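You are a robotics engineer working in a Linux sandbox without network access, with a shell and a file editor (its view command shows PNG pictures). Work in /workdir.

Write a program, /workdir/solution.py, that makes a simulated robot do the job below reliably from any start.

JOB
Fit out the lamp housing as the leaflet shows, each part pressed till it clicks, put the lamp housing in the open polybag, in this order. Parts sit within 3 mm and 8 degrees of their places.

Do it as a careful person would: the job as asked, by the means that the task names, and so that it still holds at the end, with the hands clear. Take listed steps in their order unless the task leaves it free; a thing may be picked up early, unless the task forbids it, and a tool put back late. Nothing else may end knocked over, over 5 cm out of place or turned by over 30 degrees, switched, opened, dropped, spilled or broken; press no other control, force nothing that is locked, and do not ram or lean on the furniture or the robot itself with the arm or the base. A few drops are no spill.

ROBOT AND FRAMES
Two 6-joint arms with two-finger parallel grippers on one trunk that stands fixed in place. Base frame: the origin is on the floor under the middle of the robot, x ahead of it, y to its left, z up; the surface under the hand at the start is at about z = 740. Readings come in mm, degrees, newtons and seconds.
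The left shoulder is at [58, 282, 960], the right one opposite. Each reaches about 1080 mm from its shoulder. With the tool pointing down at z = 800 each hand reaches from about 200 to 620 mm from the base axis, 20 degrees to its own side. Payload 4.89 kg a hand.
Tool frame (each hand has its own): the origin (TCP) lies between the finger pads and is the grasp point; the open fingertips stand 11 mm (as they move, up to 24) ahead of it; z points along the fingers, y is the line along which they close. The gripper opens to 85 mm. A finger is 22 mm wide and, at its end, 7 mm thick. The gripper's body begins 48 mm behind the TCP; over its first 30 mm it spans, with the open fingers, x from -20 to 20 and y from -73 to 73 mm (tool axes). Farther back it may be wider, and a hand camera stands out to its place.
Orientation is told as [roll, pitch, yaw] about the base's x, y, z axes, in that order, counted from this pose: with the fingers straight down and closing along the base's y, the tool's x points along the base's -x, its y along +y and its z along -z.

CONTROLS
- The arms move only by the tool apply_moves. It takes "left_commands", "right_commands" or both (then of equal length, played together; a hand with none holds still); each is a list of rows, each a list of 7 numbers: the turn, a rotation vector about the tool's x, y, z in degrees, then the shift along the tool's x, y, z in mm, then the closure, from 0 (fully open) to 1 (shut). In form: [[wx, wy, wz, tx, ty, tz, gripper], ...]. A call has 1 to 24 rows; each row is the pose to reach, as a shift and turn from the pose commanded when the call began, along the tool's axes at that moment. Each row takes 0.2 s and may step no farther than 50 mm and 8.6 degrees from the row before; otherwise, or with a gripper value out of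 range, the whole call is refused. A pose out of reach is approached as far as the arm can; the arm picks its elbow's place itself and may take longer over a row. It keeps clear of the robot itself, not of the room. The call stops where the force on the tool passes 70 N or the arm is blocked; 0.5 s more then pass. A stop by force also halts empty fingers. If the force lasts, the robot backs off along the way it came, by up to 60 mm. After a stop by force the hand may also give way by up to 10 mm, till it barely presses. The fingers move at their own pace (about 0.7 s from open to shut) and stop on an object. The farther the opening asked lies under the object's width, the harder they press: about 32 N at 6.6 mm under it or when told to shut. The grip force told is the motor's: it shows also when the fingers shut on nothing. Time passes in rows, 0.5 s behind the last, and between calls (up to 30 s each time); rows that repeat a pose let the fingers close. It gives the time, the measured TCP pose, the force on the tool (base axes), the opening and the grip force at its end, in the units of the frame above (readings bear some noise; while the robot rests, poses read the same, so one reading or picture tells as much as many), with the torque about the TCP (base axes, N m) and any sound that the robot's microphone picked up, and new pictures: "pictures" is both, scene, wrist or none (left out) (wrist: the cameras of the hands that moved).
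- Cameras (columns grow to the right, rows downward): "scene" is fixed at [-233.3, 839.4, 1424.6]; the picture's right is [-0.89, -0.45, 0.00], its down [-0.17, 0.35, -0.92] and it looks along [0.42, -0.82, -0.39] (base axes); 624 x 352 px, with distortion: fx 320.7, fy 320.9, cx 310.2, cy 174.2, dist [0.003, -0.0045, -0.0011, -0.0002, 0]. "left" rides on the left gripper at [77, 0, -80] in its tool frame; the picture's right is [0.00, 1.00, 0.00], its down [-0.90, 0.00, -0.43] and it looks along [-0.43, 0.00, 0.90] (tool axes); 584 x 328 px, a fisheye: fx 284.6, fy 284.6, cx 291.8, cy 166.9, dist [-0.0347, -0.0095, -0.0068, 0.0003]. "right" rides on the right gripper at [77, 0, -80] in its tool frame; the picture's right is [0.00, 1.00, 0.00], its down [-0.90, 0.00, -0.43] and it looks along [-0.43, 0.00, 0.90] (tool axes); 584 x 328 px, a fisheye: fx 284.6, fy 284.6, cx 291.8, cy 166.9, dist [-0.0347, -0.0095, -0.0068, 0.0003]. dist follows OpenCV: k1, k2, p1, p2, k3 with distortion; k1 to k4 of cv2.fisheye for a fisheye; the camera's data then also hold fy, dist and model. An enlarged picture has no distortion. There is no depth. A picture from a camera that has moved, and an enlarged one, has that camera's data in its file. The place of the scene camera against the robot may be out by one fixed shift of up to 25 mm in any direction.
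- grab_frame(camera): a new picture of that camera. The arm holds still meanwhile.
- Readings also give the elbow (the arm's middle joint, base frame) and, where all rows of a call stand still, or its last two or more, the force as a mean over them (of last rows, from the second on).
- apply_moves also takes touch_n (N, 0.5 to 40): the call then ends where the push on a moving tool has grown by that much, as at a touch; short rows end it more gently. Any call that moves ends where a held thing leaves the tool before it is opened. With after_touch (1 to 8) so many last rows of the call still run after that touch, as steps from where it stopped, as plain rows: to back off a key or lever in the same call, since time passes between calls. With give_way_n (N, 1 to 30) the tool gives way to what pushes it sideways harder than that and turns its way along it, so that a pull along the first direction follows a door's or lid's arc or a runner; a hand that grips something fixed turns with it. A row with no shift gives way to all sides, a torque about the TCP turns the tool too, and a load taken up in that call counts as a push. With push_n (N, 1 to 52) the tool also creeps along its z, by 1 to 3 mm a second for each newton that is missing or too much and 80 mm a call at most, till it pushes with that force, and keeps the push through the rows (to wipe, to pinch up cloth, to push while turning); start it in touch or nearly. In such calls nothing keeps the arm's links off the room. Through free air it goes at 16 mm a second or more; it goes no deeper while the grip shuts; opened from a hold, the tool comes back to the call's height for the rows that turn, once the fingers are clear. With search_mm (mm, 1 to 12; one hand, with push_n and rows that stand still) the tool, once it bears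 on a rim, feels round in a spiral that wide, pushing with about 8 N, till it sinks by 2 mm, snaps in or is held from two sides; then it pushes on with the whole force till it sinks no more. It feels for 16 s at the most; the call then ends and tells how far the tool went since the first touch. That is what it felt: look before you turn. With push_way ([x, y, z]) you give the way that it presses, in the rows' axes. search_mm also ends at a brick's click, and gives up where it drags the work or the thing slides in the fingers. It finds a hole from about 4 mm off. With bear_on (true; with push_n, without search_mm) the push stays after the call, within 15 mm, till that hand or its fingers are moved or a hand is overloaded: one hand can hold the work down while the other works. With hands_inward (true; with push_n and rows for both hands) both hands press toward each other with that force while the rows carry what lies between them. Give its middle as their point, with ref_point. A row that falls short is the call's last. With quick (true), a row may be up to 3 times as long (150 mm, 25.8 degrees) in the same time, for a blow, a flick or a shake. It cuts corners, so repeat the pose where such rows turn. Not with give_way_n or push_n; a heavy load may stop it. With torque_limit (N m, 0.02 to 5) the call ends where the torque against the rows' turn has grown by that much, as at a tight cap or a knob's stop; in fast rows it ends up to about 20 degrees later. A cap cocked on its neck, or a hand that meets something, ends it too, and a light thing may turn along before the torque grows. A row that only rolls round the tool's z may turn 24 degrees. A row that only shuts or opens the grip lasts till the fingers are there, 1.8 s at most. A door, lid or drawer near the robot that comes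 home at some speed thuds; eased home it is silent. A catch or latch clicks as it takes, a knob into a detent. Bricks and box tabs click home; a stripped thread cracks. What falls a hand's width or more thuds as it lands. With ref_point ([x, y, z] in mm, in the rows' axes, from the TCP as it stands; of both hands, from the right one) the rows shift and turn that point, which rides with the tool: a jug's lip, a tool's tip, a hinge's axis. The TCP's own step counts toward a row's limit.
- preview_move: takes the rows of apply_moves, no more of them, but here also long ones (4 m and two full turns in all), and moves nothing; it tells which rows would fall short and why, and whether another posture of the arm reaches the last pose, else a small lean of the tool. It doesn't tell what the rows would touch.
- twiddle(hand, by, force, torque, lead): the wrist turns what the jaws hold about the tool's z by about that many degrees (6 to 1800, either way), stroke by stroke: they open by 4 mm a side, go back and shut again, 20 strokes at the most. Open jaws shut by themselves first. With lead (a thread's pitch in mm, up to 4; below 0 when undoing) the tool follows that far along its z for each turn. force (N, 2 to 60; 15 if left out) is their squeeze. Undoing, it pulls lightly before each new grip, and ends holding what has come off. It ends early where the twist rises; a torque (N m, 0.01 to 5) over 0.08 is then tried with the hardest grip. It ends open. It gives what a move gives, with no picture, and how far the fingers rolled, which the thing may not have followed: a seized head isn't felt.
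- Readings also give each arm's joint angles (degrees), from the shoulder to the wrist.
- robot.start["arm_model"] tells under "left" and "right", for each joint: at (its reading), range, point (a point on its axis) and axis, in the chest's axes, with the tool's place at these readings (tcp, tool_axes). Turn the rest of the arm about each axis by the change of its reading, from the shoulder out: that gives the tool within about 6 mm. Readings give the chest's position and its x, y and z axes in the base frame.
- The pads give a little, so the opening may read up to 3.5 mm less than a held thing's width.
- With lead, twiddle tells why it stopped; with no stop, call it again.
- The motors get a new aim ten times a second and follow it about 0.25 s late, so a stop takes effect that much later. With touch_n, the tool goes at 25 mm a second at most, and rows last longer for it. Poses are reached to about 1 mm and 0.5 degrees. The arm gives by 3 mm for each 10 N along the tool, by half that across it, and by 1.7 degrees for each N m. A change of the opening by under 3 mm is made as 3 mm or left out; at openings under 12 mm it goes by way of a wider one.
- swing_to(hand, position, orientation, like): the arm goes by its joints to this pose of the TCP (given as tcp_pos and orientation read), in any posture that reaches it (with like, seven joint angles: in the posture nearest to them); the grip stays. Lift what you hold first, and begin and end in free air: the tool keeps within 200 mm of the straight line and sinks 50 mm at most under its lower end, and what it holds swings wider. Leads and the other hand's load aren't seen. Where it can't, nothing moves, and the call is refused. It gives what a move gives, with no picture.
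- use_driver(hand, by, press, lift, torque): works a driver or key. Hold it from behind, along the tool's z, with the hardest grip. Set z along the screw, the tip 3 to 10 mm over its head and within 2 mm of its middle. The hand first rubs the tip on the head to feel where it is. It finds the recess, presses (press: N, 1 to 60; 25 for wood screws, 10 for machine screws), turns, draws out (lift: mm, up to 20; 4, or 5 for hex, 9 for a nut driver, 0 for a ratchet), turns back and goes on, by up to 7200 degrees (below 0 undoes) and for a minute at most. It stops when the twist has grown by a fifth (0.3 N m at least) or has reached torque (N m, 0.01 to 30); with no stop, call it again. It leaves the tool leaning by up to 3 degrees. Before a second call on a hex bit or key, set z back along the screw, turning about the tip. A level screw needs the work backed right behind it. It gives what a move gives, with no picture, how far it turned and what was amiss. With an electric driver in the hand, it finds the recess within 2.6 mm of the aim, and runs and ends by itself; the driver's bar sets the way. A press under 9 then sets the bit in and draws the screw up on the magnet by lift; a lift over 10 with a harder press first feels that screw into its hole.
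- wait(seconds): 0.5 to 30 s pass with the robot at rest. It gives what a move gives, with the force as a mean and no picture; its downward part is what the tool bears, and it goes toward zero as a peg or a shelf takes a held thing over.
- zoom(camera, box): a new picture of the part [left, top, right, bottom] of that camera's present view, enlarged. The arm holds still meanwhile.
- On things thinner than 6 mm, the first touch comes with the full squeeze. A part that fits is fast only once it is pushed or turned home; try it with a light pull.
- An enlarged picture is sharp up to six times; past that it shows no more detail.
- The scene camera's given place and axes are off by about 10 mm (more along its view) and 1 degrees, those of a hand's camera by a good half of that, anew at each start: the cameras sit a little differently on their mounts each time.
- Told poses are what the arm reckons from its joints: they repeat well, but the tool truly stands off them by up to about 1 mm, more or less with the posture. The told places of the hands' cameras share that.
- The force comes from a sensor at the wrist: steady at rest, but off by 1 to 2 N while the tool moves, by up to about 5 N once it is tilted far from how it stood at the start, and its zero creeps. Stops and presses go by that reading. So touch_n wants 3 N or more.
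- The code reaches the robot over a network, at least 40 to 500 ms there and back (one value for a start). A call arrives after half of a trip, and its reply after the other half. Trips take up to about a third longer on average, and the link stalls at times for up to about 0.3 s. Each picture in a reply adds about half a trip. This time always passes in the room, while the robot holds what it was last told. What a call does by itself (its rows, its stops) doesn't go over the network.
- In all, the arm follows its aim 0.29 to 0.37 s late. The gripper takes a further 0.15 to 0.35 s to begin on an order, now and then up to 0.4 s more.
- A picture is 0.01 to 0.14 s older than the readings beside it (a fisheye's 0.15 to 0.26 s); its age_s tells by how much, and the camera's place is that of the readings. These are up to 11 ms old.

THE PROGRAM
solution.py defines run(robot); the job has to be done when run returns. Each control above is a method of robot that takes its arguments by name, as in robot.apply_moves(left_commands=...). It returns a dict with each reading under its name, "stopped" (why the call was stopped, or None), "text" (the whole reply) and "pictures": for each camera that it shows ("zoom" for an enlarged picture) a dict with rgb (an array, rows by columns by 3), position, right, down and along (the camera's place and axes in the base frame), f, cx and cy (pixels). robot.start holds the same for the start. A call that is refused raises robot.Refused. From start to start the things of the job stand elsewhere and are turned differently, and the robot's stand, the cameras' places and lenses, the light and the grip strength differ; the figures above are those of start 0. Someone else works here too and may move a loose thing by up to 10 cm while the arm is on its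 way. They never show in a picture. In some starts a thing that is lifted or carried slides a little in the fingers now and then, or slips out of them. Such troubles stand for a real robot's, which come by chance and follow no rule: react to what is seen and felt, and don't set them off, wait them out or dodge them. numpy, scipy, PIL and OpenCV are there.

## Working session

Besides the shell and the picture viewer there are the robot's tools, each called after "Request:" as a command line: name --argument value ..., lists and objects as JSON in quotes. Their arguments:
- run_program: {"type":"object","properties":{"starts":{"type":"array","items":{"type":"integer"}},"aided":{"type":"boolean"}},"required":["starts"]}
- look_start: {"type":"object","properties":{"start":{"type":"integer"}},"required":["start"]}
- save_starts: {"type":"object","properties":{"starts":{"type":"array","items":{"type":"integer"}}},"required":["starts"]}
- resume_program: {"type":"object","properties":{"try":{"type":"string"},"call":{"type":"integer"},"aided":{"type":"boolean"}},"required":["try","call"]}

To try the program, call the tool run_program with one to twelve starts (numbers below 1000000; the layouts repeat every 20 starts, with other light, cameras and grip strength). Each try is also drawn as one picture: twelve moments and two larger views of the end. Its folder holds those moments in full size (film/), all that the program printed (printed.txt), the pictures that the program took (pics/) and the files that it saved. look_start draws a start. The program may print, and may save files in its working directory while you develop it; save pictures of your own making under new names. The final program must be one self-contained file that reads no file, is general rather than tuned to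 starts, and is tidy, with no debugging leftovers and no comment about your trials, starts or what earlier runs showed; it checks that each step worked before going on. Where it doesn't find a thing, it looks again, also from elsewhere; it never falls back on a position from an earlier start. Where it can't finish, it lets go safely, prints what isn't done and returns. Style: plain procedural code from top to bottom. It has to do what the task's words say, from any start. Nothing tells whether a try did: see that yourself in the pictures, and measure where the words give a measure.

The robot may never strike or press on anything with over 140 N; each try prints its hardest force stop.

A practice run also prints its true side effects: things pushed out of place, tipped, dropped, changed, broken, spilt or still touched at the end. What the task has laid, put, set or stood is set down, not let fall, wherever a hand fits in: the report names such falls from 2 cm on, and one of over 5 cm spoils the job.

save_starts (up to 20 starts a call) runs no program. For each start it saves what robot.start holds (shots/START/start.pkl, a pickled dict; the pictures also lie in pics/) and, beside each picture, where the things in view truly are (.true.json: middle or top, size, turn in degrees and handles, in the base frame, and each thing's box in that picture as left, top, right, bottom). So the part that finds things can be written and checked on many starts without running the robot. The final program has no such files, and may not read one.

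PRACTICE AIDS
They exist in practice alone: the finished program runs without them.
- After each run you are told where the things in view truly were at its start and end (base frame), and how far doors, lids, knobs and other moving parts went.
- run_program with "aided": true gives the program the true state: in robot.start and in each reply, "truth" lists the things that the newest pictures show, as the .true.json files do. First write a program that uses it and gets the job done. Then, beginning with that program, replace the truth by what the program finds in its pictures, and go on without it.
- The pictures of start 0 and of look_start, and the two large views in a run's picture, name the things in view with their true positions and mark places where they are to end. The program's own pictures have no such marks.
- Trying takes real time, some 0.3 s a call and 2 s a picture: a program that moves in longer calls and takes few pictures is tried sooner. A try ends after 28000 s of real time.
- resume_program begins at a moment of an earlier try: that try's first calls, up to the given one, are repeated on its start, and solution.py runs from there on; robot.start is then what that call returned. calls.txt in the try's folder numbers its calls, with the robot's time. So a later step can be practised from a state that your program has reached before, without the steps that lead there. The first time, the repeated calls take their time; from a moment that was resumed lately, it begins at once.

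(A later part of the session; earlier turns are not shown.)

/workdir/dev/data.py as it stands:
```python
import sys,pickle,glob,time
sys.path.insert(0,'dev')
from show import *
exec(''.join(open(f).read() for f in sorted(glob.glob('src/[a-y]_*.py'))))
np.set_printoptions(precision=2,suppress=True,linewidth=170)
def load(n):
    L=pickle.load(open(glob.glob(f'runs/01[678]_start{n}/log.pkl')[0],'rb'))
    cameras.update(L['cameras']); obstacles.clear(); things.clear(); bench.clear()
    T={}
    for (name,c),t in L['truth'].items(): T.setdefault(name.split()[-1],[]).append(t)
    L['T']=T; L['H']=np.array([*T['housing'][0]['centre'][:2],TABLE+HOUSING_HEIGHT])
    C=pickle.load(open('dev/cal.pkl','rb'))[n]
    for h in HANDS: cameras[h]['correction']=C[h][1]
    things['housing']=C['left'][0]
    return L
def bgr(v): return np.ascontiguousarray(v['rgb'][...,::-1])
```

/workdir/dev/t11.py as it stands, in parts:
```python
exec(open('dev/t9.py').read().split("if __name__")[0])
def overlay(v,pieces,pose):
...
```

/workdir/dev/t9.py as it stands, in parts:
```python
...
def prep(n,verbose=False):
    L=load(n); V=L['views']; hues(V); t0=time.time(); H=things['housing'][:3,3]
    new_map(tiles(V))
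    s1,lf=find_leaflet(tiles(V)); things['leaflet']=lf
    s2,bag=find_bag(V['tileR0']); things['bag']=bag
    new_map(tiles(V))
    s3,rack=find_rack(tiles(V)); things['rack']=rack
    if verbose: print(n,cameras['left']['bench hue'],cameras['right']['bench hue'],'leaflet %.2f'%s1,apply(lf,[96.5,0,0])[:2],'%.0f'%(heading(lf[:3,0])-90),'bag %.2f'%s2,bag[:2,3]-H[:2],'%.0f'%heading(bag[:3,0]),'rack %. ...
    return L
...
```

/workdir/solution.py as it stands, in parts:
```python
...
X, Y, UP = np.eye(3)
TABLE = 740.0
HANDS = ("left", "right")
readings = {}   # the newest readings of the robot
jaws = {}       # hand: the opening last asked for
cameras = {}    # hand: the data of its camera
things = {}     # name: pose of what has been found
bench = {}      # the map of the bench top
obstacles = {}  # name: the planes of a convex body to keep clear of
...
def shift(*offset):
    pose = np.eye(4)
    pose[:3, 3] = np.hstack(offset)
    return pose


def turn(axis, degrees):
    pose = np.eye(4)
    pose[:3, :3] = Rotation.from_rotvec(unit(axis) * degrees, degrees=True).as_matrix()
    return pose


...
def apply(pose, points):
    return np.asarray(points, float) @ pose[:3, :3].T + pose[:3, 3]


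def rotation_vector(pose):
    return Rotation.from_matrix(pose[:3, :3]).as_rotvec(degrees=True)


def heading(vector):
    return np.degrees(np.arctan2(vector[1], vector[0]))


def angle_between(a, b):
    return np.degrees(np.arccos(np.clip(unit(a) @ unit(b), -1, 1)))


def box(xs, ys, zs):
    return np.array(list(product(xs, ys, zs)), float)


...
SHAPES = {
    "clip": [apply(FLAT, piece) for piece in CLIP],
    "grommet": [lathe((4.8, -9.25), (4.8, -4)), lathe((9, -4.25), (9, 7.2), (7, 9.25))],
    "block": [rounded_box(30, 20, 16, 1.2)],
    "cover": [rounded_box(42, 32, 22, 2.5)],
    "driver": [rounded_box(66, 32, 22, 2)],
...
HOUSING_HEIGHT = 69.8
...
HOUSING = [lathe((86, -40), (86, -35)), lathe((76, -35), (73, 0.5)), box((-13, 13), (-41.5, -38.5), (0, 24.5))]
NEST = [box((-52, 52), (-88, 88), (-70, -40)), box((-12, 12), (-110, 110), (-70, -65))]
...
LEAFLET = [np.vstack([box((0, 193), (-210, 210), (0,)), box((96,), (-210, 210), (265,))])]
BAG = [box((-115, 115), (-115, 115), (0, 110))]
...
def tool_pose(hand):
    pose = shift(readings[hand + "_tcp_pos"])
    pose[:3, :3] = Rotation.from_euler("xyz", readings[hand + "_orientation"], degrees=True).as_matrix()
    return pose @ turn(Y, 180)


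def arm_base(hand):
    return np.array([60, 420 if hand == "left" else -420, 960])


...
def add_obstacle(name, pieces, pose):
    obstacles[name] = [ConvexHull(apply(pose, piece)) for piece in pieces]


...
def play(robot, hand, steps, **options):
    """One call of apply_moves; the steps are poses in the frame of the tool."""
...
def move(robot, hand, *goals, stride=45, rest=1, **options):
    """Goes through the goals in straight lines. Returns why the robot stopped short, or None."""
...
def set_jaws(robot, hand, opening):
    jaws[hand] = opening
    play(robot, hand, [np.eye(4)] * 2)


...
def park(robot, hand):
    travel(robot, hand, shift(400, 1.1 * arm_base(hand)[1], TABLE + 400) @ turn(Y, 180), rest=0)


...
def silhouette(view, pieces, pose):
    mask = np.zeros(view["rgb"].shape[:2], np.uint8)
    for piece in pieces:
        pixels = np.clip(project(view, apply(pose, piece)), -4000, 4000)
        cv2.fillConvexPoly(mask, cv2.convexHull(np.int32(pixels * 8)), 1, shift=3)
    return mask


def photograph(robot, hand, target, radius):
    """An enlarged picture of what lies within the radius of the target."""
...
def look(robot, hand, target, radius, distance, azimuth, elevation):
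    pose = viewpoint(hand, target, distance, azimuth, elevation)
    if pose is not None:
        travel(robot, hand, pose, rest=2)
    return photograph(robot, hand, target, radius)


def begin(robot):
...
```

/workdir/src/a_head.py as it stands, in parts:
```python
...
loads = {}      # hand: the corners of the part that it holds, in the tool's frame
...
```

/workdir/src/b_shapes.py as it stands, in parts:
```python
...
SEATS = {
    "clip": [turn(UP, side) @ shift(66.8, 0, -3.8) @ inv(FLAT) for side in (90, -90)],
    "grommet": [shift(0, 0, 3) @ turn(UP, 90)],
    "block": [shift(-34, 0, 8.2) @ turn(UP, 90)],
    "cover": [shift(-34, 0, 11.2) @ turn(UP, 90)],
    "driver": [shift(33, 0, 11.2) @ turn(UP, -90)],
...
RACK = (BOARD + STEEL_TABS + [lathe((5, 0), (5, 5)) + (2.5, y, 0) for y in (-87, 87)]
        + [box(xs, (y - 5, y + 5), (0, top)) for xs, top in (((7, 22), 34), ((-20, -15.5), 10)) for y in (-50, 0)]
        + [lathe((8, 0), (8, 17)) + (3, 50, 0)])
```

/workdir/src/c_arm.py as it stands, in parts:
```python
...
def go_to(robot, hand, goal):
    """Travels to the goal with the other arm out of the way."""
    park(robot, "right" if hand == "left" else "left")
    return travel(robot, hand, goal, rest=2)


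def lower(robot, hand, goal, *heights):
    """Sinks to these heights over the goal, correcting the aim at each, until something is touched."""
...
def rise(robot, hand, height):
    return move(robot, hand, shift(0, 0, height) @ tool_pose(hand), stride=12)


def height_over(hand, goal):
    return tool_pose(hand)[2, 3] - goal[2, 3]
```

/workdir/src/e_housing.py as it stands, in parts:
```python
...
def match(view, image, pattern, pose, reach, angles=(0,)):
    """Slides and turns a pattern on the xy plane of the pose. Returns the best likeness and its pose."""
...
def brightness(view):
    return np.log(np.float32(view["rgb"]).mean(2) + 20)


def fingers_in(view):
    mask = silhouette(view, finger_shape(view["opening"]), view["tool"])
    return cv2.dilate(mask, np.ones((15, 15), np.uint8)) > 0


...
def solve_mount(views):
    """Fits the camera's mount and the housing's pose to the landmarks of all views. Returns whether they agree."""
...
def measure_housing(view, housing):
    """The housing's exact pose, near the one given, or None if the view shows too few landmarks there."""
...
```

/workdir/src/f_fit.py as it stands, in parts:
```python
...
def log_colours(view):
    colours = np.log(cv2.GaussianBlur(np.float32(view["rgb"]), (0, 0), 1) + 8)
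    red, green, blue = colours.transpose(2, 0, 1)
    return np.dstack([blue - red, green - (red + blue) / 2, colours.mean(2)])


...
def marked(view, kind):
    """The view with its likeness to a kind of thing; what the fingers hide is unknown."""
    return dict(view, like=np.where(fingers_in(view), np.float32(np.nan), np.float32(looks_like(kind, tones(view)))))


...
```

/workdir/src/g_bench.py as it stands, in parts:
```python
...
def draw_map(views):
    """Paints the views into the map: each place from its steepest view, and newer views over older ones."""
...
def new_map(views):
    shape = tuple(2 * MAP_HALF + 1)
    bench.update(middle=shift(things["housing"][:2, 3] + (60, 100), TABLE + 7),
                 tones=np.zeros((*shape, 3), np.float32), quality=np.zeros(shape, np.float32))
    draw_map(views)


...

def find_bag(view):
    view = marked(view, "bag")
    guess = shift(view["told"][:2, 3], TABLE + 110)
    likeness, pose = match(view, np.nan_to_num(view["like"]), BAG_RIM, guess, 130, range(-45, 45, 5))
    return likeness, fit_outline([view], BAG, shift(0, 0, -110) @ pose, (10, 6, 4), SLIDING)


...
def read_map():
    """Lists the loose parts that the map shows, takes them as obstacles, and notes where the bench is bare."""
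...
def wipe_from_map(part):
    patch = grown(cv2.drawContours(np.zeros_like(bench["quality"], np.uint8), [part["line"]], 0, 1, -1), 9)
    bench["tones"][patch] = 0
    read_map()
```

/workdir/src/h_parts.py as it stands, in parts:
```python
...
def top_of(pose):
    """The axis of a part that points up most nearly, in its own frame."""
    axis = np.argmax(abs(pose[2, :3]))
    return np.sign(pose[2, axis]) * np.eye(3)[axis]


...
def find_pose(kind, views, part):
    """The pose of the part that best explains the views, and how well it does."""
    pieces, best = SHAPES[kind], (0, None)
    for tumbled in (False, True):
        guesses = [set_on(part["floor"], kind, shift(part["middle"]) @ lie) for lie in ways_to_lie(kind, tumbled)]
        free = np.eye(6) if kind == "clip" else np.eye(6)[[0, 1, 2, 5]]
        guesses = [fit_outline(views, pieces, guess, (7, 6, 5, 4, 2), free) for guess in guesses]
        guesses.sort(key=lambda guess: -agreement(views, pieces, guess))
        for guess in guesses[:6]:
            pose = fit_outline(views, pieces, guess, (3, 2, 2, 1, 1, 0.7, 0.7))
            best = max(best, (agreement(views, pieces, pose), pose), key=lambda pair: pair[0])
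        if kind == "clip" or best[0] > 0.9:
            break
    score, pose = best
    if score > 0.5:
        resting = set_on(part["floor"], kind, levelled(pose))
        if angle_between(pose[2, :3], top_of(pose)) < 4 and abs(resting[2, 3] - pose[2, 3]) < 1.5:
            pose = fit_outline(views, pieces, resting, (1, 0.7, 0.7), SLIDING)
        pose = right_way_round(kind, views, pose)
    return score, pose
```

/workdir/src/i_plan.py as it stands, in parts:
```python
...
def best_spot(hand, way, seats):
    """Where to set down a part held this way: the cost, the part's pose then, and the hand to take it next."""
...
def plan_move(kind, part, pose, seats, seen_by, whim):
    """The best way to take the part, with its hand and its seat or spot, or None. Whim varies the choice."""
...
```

```bash
cd /workdir && cat > src/j_search.py <<'E'
# ---------------------------------------------------------------- looking around

# Where each hand looks to map the bench: the offset from the housing, the distance and the elevation.
TILES = [("right", 0, -290, 430, 88), ("right", 120, -30, 430, 72), ("right", -120, -30, 430, 80),
         ("left", -90, 150, 400, 80), ("left", 120, 150, 400, 72), ("left", 120, 400, 400, 72), ("left", -90, 400, 400, 80)]
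# The distance, azimuth and elevation of the views of the housing that show how a camera sits on its mount.
MOUNT_VIEWS = [(250, 0, 64), (180, 75, 60), (180, -75, 60), (180, 0, 46), (200, 20, 85)]


def find_housing(robot):
    """Finds the housing roughly, as the one large white disc on the bench."""
    for hand, x, y in (("right", 660, 0), ("left", 660, 120), ("right", 600, -200), ("left", 600, 300)):
        view = look(robot, hand, np.array([x, y, TABLE]), 1000, 480, 0, 76)
        cool, _, light = log_colours(view).transpose(2, 0, 1)
        white = light + 1.5 * cool
        white = np.where(fingers_in(view), 0, white - np.median(white))
        likeness, pose = match(view, white, DISC, shift(x, y, TABLE + 50), 260)
        if likeness > 0.7:
            things["housing"] = shift(pose[:2, 3], TABLE + HOUSING_HEIGHT)
            add_obstacle("housing", HOUSING + NEST, things["housing"])
            return True
    return False


def photograph_bench(robot, swing=0):
    return [look(robot, hand, np.array([*(things["housing"][:2, 3] + (x, y)), TABLE]), 240, distance, swing, elevation)
            for hand, x, y, distance, elevation in TILES]


def map_bench(views):
    """Draws the map and finds the leaflet, the bag and the rack. Returns whether all three were seen."""
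    for hand in HANDS:
        colours = np.vstack([log_colours(view)[::4, ::4].reshape(-1, 3) for view in views if view["hand"] == hand])
        cameras[hand]["bench hue"] = np.median(colours[colours[:, 0] < np.percentile(colours[:, 0], 55), :2], axis=0)
    for name, pieces, find in (("leaflet", LEAFLET, find_leaflet), ("bag", BAG, find_bag), ("rack", RACK, find_rack)):
        new_map(views)
        likeness, pose = find(views)
        if likeness < 0.55:
            return False
        things[name] = pose
        add_obstacle(name, pieces, pose)
    read_map()
    return True


def calibrate(robot, hand):
    """Learns the camera's true mount and the housing's exact pose. Returns whether that worked."""
    for swing in (0, 15, -15):
        views = [look(robot, hand, things["housing"][:3, 3], 85, distance, azimuth + swing, elevation)
                 for distance, azimuth, elevation in MOUNT_VIEWS]
        things["housing"] = match(views[0], brightness(views[0]), DECK, things["housing"], 20, range(0, 360, 3))[1]
        if solve_mount(views):
            add_obstacle("housing", HOUSING + NEST, things["housing"])
            return True
    return False


def survey(robot):
    """Finds everything on the bench. Returns whether that worked."""
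    add_obstacle("unseen", [box((500, 1600), (-700, 800), (0, 265))], shift(0, 0, TABLE))
    if not find_housing(robot):
        return False
    add_obstacle("unseen", [box((100, 900), (-700, 800), (0, 265))], shift(things["housing"][:2, 3], TABLE))
    for swing in (0, 20, -20):
        views = photograph_bench(robot, swing)
        if map_bench(views):
            del obstacles["unseen"]
            return all(calibrate(robot, hand) for hand in HANDS) and map_bench(views)
    return False


def nearest_hand(point):
    return min(HANDS, key=lambda hand: norm(point - arm_base(hand)))


def likeliest_part(kind, search):
    """The entry of the map that is most likely a part of this kind, or None."""
    def misfit(part):
        doubts = sum(norm(part["middle"] - place) < 20 for place in search["doubts"])
        away = 0 if search["near"] is None else min(0.5, norm(part["middle"] - search["near"]) / 300)
        return 2 * part["misfits"][kind] - min(part["misfits"].values()) + 0.5 * doubts + away

    part = min(bench["parts"], key=misfit, default=None)
    return part if part and misfit(part) < 1.3 + 0.6 * search["surveys"] else None


def find_part(robot, kind, search):
    """Looks for a part of this kind: first from above, then closely. Returns its entry in the map and its pose."""
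    if search["near"] is None:
        part = likeliest_part(kind, search)
        if part is None:
            search["surveys"] += 1
            draw_map(photograph_bench(robot, 20 * (search["surveys"] % 3 - 1)))
            read_map()
            return None, None
        search.update(near=part["middle"], hand=nearest_hand(part["middle"]))
    hand = search["hand"]
    draw_map([look(robot, hand, search["near"], 170, 300, 0, 86)])
    read_map()
    part = likeliest_part(kind, search)
    if part is None or norm(part["middle"] - search["near"]) > 130:
        search["near"] = None
        return None, None
    swing = 30 * (len(search["doubts"]) % 3)
    views = [marked(look(robot, hand, part["middle"], 55, 180, azimuth + swing, elevation), kind)
             for azimuth, elevation in ((-40, 68), (50, 52))]
    score, pose = find_pose(kind, views, part)
    if score < (0.72 if kind == "clip" else 0.85):
        search["doubts"].append(part["middle"])
        return None, None
    search["near"] = part["middle"]
    return part, pose


def still_there(robot, hand, kind, pose):
    view = marked(photograph(robot, hand, pose[:3, 3], 55), kind)
    likeness = view["like"][silhouette(view, SHAPES[kind], pose) > 0]
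    return np.sum(likeness < 0.3) < 0.3 * np.sum(likeness >= 0)


def look_at_housing(robot, hand):
    """Measures the housing's pose anew, as it can slide on its nest. Returns whether that worked."""
    pose = measure_housing(photograph(robot, hand, things["housing"][:3, 3], 100), things["housing"])
    for azimuth in (0, 40, -40):
        if pose is None:
            view = look(robot, hand, things["housing"][:3, 3], 100, 230, azimuth, 68)
            pose = measure_housing(view, match(view, brightness(view), DECK, things["housing"], 30, range(-21, 22, 3))[1])
    if pose is not None:
        things["housing"] = pose
    return pose is not None


E
cat > src/k_hands.py <<'E'
# ---------------------------------------------------------------- taking, setting down and pressing home

def holds(hand, width):
    return abs(readings[hand + "_opening"] - width) < 4 and readings[hand + "_opening"] > 1.5


def let_go(robot, hand, opening):
    set_jaws(robot, hand, opening)
    loads.pop(hand, None)
    rise(robot, hand, HOVER)


def take(robot, way):
    """Grips the part and lifts it. Returns whether it is held; the way's grip is then the one really made."""
    hand, kind, goal = way["hand"], way["kind"], way["pose"] @ way["grip"]
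    set_jaws(robot, hand, way["opening"])
    if go_to(robot, hand, shift(0, 0, HOVER) @ goal) or not still_there(robot, hand, kind, way["pose"]):
        return False
    lower(robot, hand, goal, 14, 5, 0)
    if height_over(hand, goal) < 2.5:
        set_jaws(robot, hand, 0)
    if jaws[hand] or not holds(hand, way["width"]):
        let_go(robot, hand, way["opening"])
        return False
    missed = (inv(goal) @ tool_pose(hand))[:3, 3]
    way["grip"] = way["grip"] @ shift(missed[0], 0, missed[2])
    loads[hand] = apply(inv(way["grip"]), np.vstack(SHAPES[kind]))
    rise(robot, hand, HOVER)
    return True


def set_down(robot, way, pose):
    """Lowers the held part at this pose until it or a finger touches the bench, and lets go."""
    hand, goal = way["hand"], pose @ way["grip"]
    go_to(robot, hand, shift(0, 0, HOVER) @ goal)
    if holds(hand, way["width"]):
        lower(robot, hand, goal, 12, -8)
    let_go(robot, hand, way["opening"] + 4)


def enter_seat(robot, way):
    """Feels the held part into its seat. Returns the tool's final pose if only the last press is left, or None."""
    hand = way["hand"]
    start = 20 if way["kind"] == "cover" else 11
    for x, y in ((0, 0), (0, 0), (1, 0), (-1, 0), (0, 1), (0, -1), (2, 0), (-2, 0), (0, 2), (0, -2)):
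        goal = things["housing"] @ shift(x, y, 0) @ way["seat"] @ way["grip"]
        move(robot, hand, shift(0, 0, start + 5) @ goal, stride=15)
        lower(robot, hand, goal, start, start - 2, start - 3.5, -3)
        if not holds(hand, way["width"]):
            return None
        if height_over(hand, goal) < 3.4:
            return goal
    return None


def press(robot, hand, goal):
    """Presses straight down, a little harder each time, until the part clicks. Returns whether it did."""
    step = shift(tool_pose(hand)[:3, :3].T @ (-1.5 * UP))
    unloaded, clicked, count = readings[hand + "_wrist_force"][2], False, 0
    while not clicked and count < 20 and height_over(hand, goal) > -3.5:
        reply = play(robot, hand, [step] * 2)
        clicked, count = "snap" in reply["text"], count + 1
        if reply[hand + "_wrist_force"][2] - unloaded > 36:
            break
    eased = max(0, readings[hand + "_wrist_force"][2] - unloaded) / 3.2
    play(robot, hand, [shift(-eased * step[:3, 3])] * 2)
    return clicked


def press_home(robot, way):
    """Carries the held part to its seat and presses it in. Returns whether it clicked; if not, it is lifted again."""
    hand = way["hand"]
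    go_to(robot, hand, shift(0, 0, 60) @ things["housing"] @ way["seat"] @ way["grip"])
    if not holds(hand, way["width"]) or not look_at_housing(robot, hand):
        return False
    go_to(robot, hand, shift(0, 0, 50) @ things["housing"] @ way["seat"] @ way["grip"])
    goal = enter_seat(robot, way)
    if goal is not None and press(robot, hand, goal):
        let_go(robot, hand, way["width"] + 9)
        return True
    rise(robot, hand, 50)
    return False


E
cat > src/l_job.py <<'E'
# ---------------------------------------------------------------- the job

def fit_part(robot, kind, seats):
    """Fits a part of this kind into one of the free seats and strikes that seat off. Returns whether it is in."""
    search, failures = {"near": None, "hand": None, "doubts": [], "surveys": 0}, 0
    for _ in range(24):
        part, pose = find_part(robot, kind, search)
        if part is None:
            continue
        way = plan_move(kind, part, pose, seats, search["hand"], failures)
        if way is None:
            search["doubts"].append(part["middle"])
            continue
        if way["hand"] != search["hand"]:
            search["hand"] = way["hand"]
            continue
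        if not take(robot, way):
            failures += 1
            continue
        wipe_from_map(part)
        if "seat" in way:
            if press_home(robot, way):
                del seats[way["number"]]
                return True
            failures += 1
            way.update(tipped=np.eye(4), settled=np.eye(4))
            _, way["goal"], way["next hand"] = best_spot(way["hand"], way, seats)
        set_down(robot, way, way["goal"])
        search.update(near=way["goal"][:3, 3], hand=way["next hand"])
    return False


def bag_housing(robot):
    """Lifts the housing by its tab and sets it down in the bag. Returns whether it stands there."""
    hand = nearest_hand(things["bag"][:3, 3])
    set_jaws(robot, hand, 16)
    likeness, pose = find_bag([look(robot, hand, things["bag"][:3, 3], 240, 430, 0, 88)])
    if likeness < 0.55:
        return False
    things["bag"] = pose
    tab = shift(0, -40, 29.4) @ turn(Y, 180)
    go_to(robot, hand, shift(0, 0, 60) @ things["housing"] @ tab)
    if not look_at_housing(robot, hand):
        return False
    goal = things["housing"] @ tab
    go_to(robot, hand, shift(0, 0, 40) @ goal)
    lower(robot, hand, goal, 20, 0)
    set_jaws(robot, hand, 0)
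    move(robot, hand, shift(0, 0, 10) @ goal, stride=4)
    move(robot, hand, shift(0, 0, 115) @ goal, stride=15)
    place = shift(things["bag"][:2, 3], TABLE + 42) @ tab
    move(robot, hand, shift(0, 0, 143) @ place, stride=20, rest=2)
    lower(robot, hand, place, 30, -10)
    set_jaws(robot, hand, 16)
    rise(robot, hand, 180)
    return True


def run(robot):
    begin(robot)
    steps = ["clip", "clip", "grommet", "block", "cover", "driver"]
    seats = {kind: dict(enumerate(places)) for kind, places in SEATS.items()}
    if survey(robot):
        while steps and fit_part(robot, steps[0], seats[steps[0]]):
            steps.pop(0)
    if steps:
        print("Not done: fitting the " + ", ".join(steps) + ", and bagging the housing.")
    elif not bag_housing(robot):
        print("Not done: bagging the housing.")
    for hand in HANDS:
        park(robot, hand)
E
python3 - <<'E'
def sub(path, old, new):
    s=open(path).read(); assert s.count(old)==1,(path,old,s.count(old)); open(path,'w').write(s.replace(old,new))
sub('src/g_bench.py','''def find_bag(view):
    view = marked(view, "bag")''','''def find_bag(views):
    view = marked(views[0], "bag")''')
sub('dev/t9.py',"find_bag(V['tileR0'])","find_bag([V['tileR0']])")
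sub('src/h_parts.py','''        if angle_between(pose[2, :3], top_of(pose)) < 4 and abs(resting[2, 3] - pose[2, 3]) < 1.5:''','''        upright_grommet = kind == "grommet" and pose[2, 2] > 0.93
        if angle_between(pose[2, :3], top_of(pose)) < (22 if upright_grommet else 5) and abs(resting[2, 3] - pose[2, 3]) < 1.5:''')
E
cat > dev/trace.py <<'E'


# ======== dev trace
import pickle, time
np.set_printoptions(precision=1,suppress=True,linewidth=200)
LOG={'views':[],'events':[]}; TRUTH={}
def say(*a): print('%6.1f'%readings['clock'],*a)
def note_truth(r):
    if r.get('truth'):
        for name in {t['name'] for t in r['truth']}: TRUTH[name]=[t for t in r['truth'] if t['name']==name]
def wrap(name):
    def deco(f):
        old=globals()[name]; globals()[name]=lambda *a,**k: f(old,*a,**k)
    return deco
@wrap('play')
def _(old,robot,hand,steps,**o):
    r=old(robot,hand,steps,**o); LOG['calls']=LOG.get('calls',0)+1
    extra=[l for l in r['text'].split('\n') if not l.startswith(('left_','right_','chest','clock')) and 'allow a turn' not in l and 'changed by as much' not in l]
    if extra: say('   !',hand,tool_pose(hand)[:3,3],'F',r[hand+'_wrist_force'],'o',r[hand+'_opening'],extra)
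    return r
@wrap('photograph')
def _(old,robot,hand,target,radius):
    v=old(robot,hand,target,radius); LOG['calls']=LOG.get('calls',0)+1
    v['n']=len(LOG['views']); LOG['views'].append(dict(v,rgb=cv2.imencode('.png',v['rgb'])[1],clock=readings['clock'],call=LOG['calls'])); return v
@wrap('viewpoint')
def _(old,*a):
    p=old(*a)
    if p is None: say('NO VIEWPOINT',a)
    return p
def snapshot(): return pickle.loads(pickle.dumps(dict(things=things,cameras=cameras,obstacles={k:[h.points for h in v] for k,v in obstacles.items()})))
@wrap('survey')
def _(old,robot):
    ok=old(robot); say('survey',ok,{k:(v[:2,3].round().tolist(),round(heading(v[:3,0]))) for k,v in things.items()},[(min(p['misfits'],key=p['misfits'].get),p['middle'][:2].round().tolist()) for p in bench.get('parts',[])]); return ok
@wrap('find_pose')
def _(old,kind,views,part):
    s,P=old(kind,views,part); LOG['events'].append(('pose',kind,[v['n'] for v in views],part,s,P,snapshot()))
    say('pose',kind,views[0]['hand'],'%.2f'%s,None if P is None else (P[:3,3],(P[2,:3]*100).round(),round(heading(P[:3,0]))),'views',[v['n'] for v in views],'call',LOG['calls']); return s,P
@wrap('plan_move')
def _(old,*a):
    w=old(*a)
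    if w is None: say('NO PLAN')
    else: say('plan','%s cost %.1f close %s tilt %.0f open +%.0f %s'%(w['hand'],w['cost'],'xyz'[np.argmax(abs(w['grip'][:3,1]))],angle_between((w['pose']@w['grip'])[:3,2],-UP),w['opening']-w['width'],'SEAT %d'%w['number'] if 'seat' in w else 'roll %.0f to %s next %s'%(norm(rotation_vector(w['tipped'])),w['goal'][:2,3].round(),w['next hand'])))
    return w
@wrap('still_there')
def _(old,robot,hand,kind,pose):
    ok=old(robot,hand,kind,pose); LOG['events'].append(('there',kind,[len(LOG['views'])-1],None,ok,pose,snapshot()))
    if not ok: say('NOT THERE view',len(LOG['views'])-1)
    return ok
@wrap('take')
def _(old,robot,way):
    g=way['grip']; ok=old(robot,way); h=way['hand']; say('take' if ok else 'TAKE FAILED','o',readings[h+'_opening'],'grip N',readings[h+'_finger_force'],'missed',(inv(g)@way['grip'])[:3,3],'call',LOG['calls']); return ok
@wrap('look_at_housing')
def _(old,robot,hand):
    H=things['housing']; n=len(LOG['views']); ok=old(robot,hand); D=inv(H)@things['housing']
    LOG['events'].append(('housing',LOG.get('kind'),list(range(n,len(LOG['views']))),None,ok,LOG.get('grip'),snapshot()))
    say('housing',ok,D[:2,3],'%.1f'%heading(D[:3,0]),'views',list(range(n,len(LOG['views'])))); return ok
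@wrap('lower')
def _(old,robot,hand,goal,*hs):
    r=old(robot,hand,goal,*hs)
    if hand in loads or jaws[hand]==0 or r: say('   lower',tool_pose(hand)[:3,3]-goal[:3,3],'F',readings[hand+'_wrist_force'],'touch' if r else 'free')
    return r
@wrap('press')
def _(old,robot,hand,goal):
    r=old(robot,hand,goal); say('press' if r else 'PRESS FAILED',tool_pose(hand)[:3,3]-goal[:3,3],'F',readings[hand+'_wrist_force']); return r
@wrap('press_home')
def _(old,robot,way):
    LOG['kind'],LOG['grip']=way['kind'],way['grip']; r=old(robot,way); LOG['kind']=None
    if not r: say('SEAT FAILED')
    return r
@wrap('run')
def _(old,robot):
    try: old(robot)
    finally:
        say('END cpu %.0f'%time.process_time(),'calls',LOG.get('calls')); pickle.dump(LOG,open('log.pkl','wb'))
E
cat > build.sh <<'E'
#!/bin/sh
# sh build.sh -> traced dev build; sh build.sh final -> clean
cd /workdir
if [ "$1" = final ]; then cat src/[a-z]_*.py > solution.py; else cat src/[a-z]_*.py dev/trace.py > solution.py; fi
python3 -m py_compile solution.py && wc -l solution.py
E
sh build.sh
```

```text
1330 solution.py
```

Request:
run_program --starts '[22,23,26,20]'

```text
start 22: the program ran to its end; ended at 90 s after 42 calls; force stops 0; side effects: none; picture: runs/019_start22/film.png
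truly, at the start (base frame, mm): spring clip middle [614.0, 205.0, 747.0], turned -99.0 degrees; spring clip middle [461.0, 227.0, 747.0], turned -113.0 degrees; cable grommet middle [682.0, 386.0, 749.0], turned 147.0 degrees; terminal block middle [479.0, 98.0, 748.0], turned 4.0 degrees; terminal cover middle [573.0, 473.0, 751.0], turned 172.0 degrees; lamp driver middle [689.0, 229.0, 751.0], turned -91.0 degrees; lamp housing middle [612.0, 50.0, 802.0], turned -90.0 degrees; open polybag middle [612.0, -240.0, 779.0]
truly, at the end (base frame, mm): spring clip middle [614.0, 205.0, 747.0], turned -99.0 degrees; spring clip middle [461.0, 227.0, 747.0], turned -113.0 degrees; cable grommet middle [682.0, 386.0, 749.0], turned 147.0 degrees; terminal block middle [479.0, 98.0, 748.0], turned 4.0 degrees; terminal cover middle [573.0, 473.0, 751.0], turned 172.0 degrees; lamp driver middle [689.0, 229.0, 751.0], turned -91.0 degrees; lamp housing middle [612.0, 50.0, 802.0], turned -90.0 degrees; open polybag middle [612.0, -240.0, 779.0]
  82.4 survey False {'housing': ([612.0, 50.0], 0), 'leaflet': ([794.0, 235.0], -15), 'bag': ([616.0, -237.0], -1), 'rack': ([503.0, 283.0], 1)} [('clip', [870.0, 648.0]), ('grommet', [682.0, 381.0]), ('driver', [685.0, 226.0]), ('clip', [609.0, 199.0]), ('clip', [596.0, 155.0]), ('cover', [569.0, 467.0]), ('block', [478.0, 98.0]), ('clip', [455.0, 222.0])]
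Not done: fitting the clip, clip, grommet, block, cover, driver, and bagging the housing.
  90.1 END cpu 12 calls 42

start 23: the program ran to its end; ended at 90 s after 42 calls; force stops 0; side effects: none; picture: runs/019_start23/film.png
truly, at the start (base frame, mm): spring clip middle [596.0, 356.0, 755.0], turned -171.0 degrees; spring clip middle [746.0, 266.0, 747.0], turned 132.0 degrees; cable grommet middle [574.0, 410.0, 749.0], turned -34.0 degrees; terminal block middle [545.0, 188.0, 748.0], turned 8.0 degrees; terminal cover middle [750.0, 200.0, 751.0], turned 38.0 degrees; lamp driver middle [681.0, 441.0, 751.0], turned 153.0 degrees; lamp housing middle [712.0, 50.0, 802.0], turned -90.0 degrees; open polybag middle [712.0, -240.0, 779.0]
truly, at the end (base frame, mm): spring clip middle [596.0, 356.0, 755.0], turned -171.0 degrees; spring clip middle [746.0, 266.0, 747.0], turned 132.0 degrees; cable grommet middle [574.0, 410.0, 749.0], turned -34.0 degrees; terminal block middle [545.0, 188.0, 748.0], turned 8.0 degrees; terminal cover middle [750.0, 200.0, 751.0], turned 38.0 degrees; lamp driver middle [681.0, 441.0, 751.0], turned 153.0 degrees; lamp housing middle [712.0, 50.0, 802.0], turned -90.0 degrees; open polybag middle [712.0, -240.0, 779.0]
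  82.3 survey False {'housing': ([711.0, 50.0], 0), 'leaflet': ([882.0, 81.0], 8), 'bag': ([708.0, -246.0], 0), 'rack': ([614.0, 284.0], 0)} [('clip', [1120.0, -192.0]), ('cover', [895.0, -457.0]), ('driver', [791.0, 69.0]), ('clip', [750.0, 264.0]), ('cover', [755.0, 196.0]), ('driver', [716.0, 154.0]), ('driver', [686.0, 439.0]), ('clip', [601.0, 357.0]), ('grommet', [580.0, 409.0]), ('block', [550.0, 185.0])]
Not done: fitting the clip, clip, grommet, block, cover, driver, and bagging the housing.
  89.9 END cpu 13 calls 42

start 26: the program ran to its end; ended at 100 s after 42 calls; force stops 0; side effects: none; picture: runs/019_start26/film.png
truly, at the start (base frame, mm): spring clip middle [766.0, 134.0, 747.0], turned -88.0 degrees; cable grommet middle [531.0, 83.0, 749.0], turned -95.0 degrees; terminal block middle [757.0, 91.0, 748.0], turned 8.0 degrees; terminal cover middle [707.0, 327.0, 751.0], turned 157.0 degrees; lamp driver middle [557.0, 6.0, 751.0], turned -55.0 degrees; lamp housing middle [712.0, -50.0, 802.0], turned -90.0 degrees; open polybag middle [712.0, -340.0, 779.0]
truly, at the end (base frame, mm): spring clip middle [876.0, 76.0, 747.0], turned -75.0 degrees; spring clip middle [766.0, 134.0, 747.0], turned -88.0 degrees; cable grommet middle [531.0, 83.0, 749.0], turned -95.0 degrees; terminal block middle [757.0, 91.0, 748.0], turned 8.0 degrees; terminal cover middle [707.0, 327.0, 751.0], turned 157.0 degrees; lamp driver middle [557.0, 6.0, 751.0], turned -55.0 degrees; lamp housing middle [712.0, -50.0, 802.0], turned -90.0 degrees; open polybag middle [712.0, -340.0, 779.0]
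  92.0 survey False {'housing': ([712.0, -50.0], 0), 'leaflet': ([948.0, -58.0], -5), 'bag': ([713.0, -331.0], 0), 'rack': ([605.0, 186.0], 0)} [('clip', [1018.0, 218.0]), ('cover', [970.0, 534.0]), ('clip', [868.0, 74.0]), ('clip', [849.0, -556.0]), ('driver', [785.0, -39.0]), ('clip', [760.0, 130.0]), ('block', [751.0, 90.0]), ('cover', [711.0, 62.0]), ('cover', [704.0, 323.0]), ('driver', [551.0, 6.0]), ('grommet', [525.0, 80.0])]
Not done: fitting the clip, clip, grommet, block, cover, driver, and bagging the housing.
  99.6 END cpu 12 calls 42

start 20: the program ran to its end; ended at 102 s after 42 calls; force stops 0; side effects: none; picture: runs/019_start20/film.png
truly, at the start (base frame, mm): spring clip middle [637.0, 334.0, 747.0], turned -128.0 degrees; spring clip middle [560.0, 12.0, 747.0], turned -160.0 degrees; cable grommet middle [842.0, 173.0, 749.0], turned -3.0 degrees; terminal block middle [537.0, 101.0, 748.0], turned 16.0 degrees; terminal cover middle [748.0, 328.0, 751.0], turned 179.0 degrees; lamp driver middle [784.0, 206.0, 751.0], turned -82.0 degrees; lamp housing middle [712.0, 0.0, 802.0], turned -90.0 degrees; open polybag middle [712.0, -290.0, 779.0]
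truly, at the end (base frame, mm): spring clip middle [637.0, 334.0, 747.0], turned -128.0 degrees; spring clip middle [560.0, 12.0, 747.0], turned -160.0 degrees; cable grommet middle [842.0, 173.0, 749.0], turned -3.0 degrees; terminal block middle [537.0, 101.0, 748.0], turned 16.0 degrees; terminal cover middle [748.0, 328.0, 751.0], turned 179.0 degrees; lamp driver middle [784.0, 206.0, 751.0], turned -82.0 degrees; lamp housing middle [712.0, 0.0, 802.0], turned -90.0 degrees; open polybag middle [712.0, -290.0, 779.0]
  94.3 survey False {'housing': ([712.0, 1.0], 0), 'leaflet': ([915.0, 27.0], 9), 'bag': ([724.0, -278.0], 0), 'rack': ([613.0, 236.0], 0)} [('grommet', [845.0, 172.0]), ('driver', [797.0, 11.0]), ('driver', [787.0, 204.0]), ('cover', [753.0, 327.0]), ('clip', [726.0, 110.0]), ('clip', [641.0, 333.0]), ('clip', [559.0, 20.0]), ('block', [540.0, 100.0])]
Not done: fitting the clip, clip, grommet, block, cover, driver, and bagging the housing.
 102.0 END cpu 12 calls 42
```

```bash
cd /workdir && cat > dev/sub.py <<'E'
def sub(path, old, new):
    s=open(path).read(); assert s.count(old)==1,(path,old,s.count(old)); open(path,'w').write(s.replace(old,new))
E
python3 - <<'E'
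exec(open('dev/sub.py').read())
sub('src/j_search.py','''        new_map(views)
        likeness, pose = find(views)''','''        things.pop(name, None)
        new_map(views)
        likeness, pose = find(views)''')
E
sh build.sh
```

```text
1331 solution.py
```

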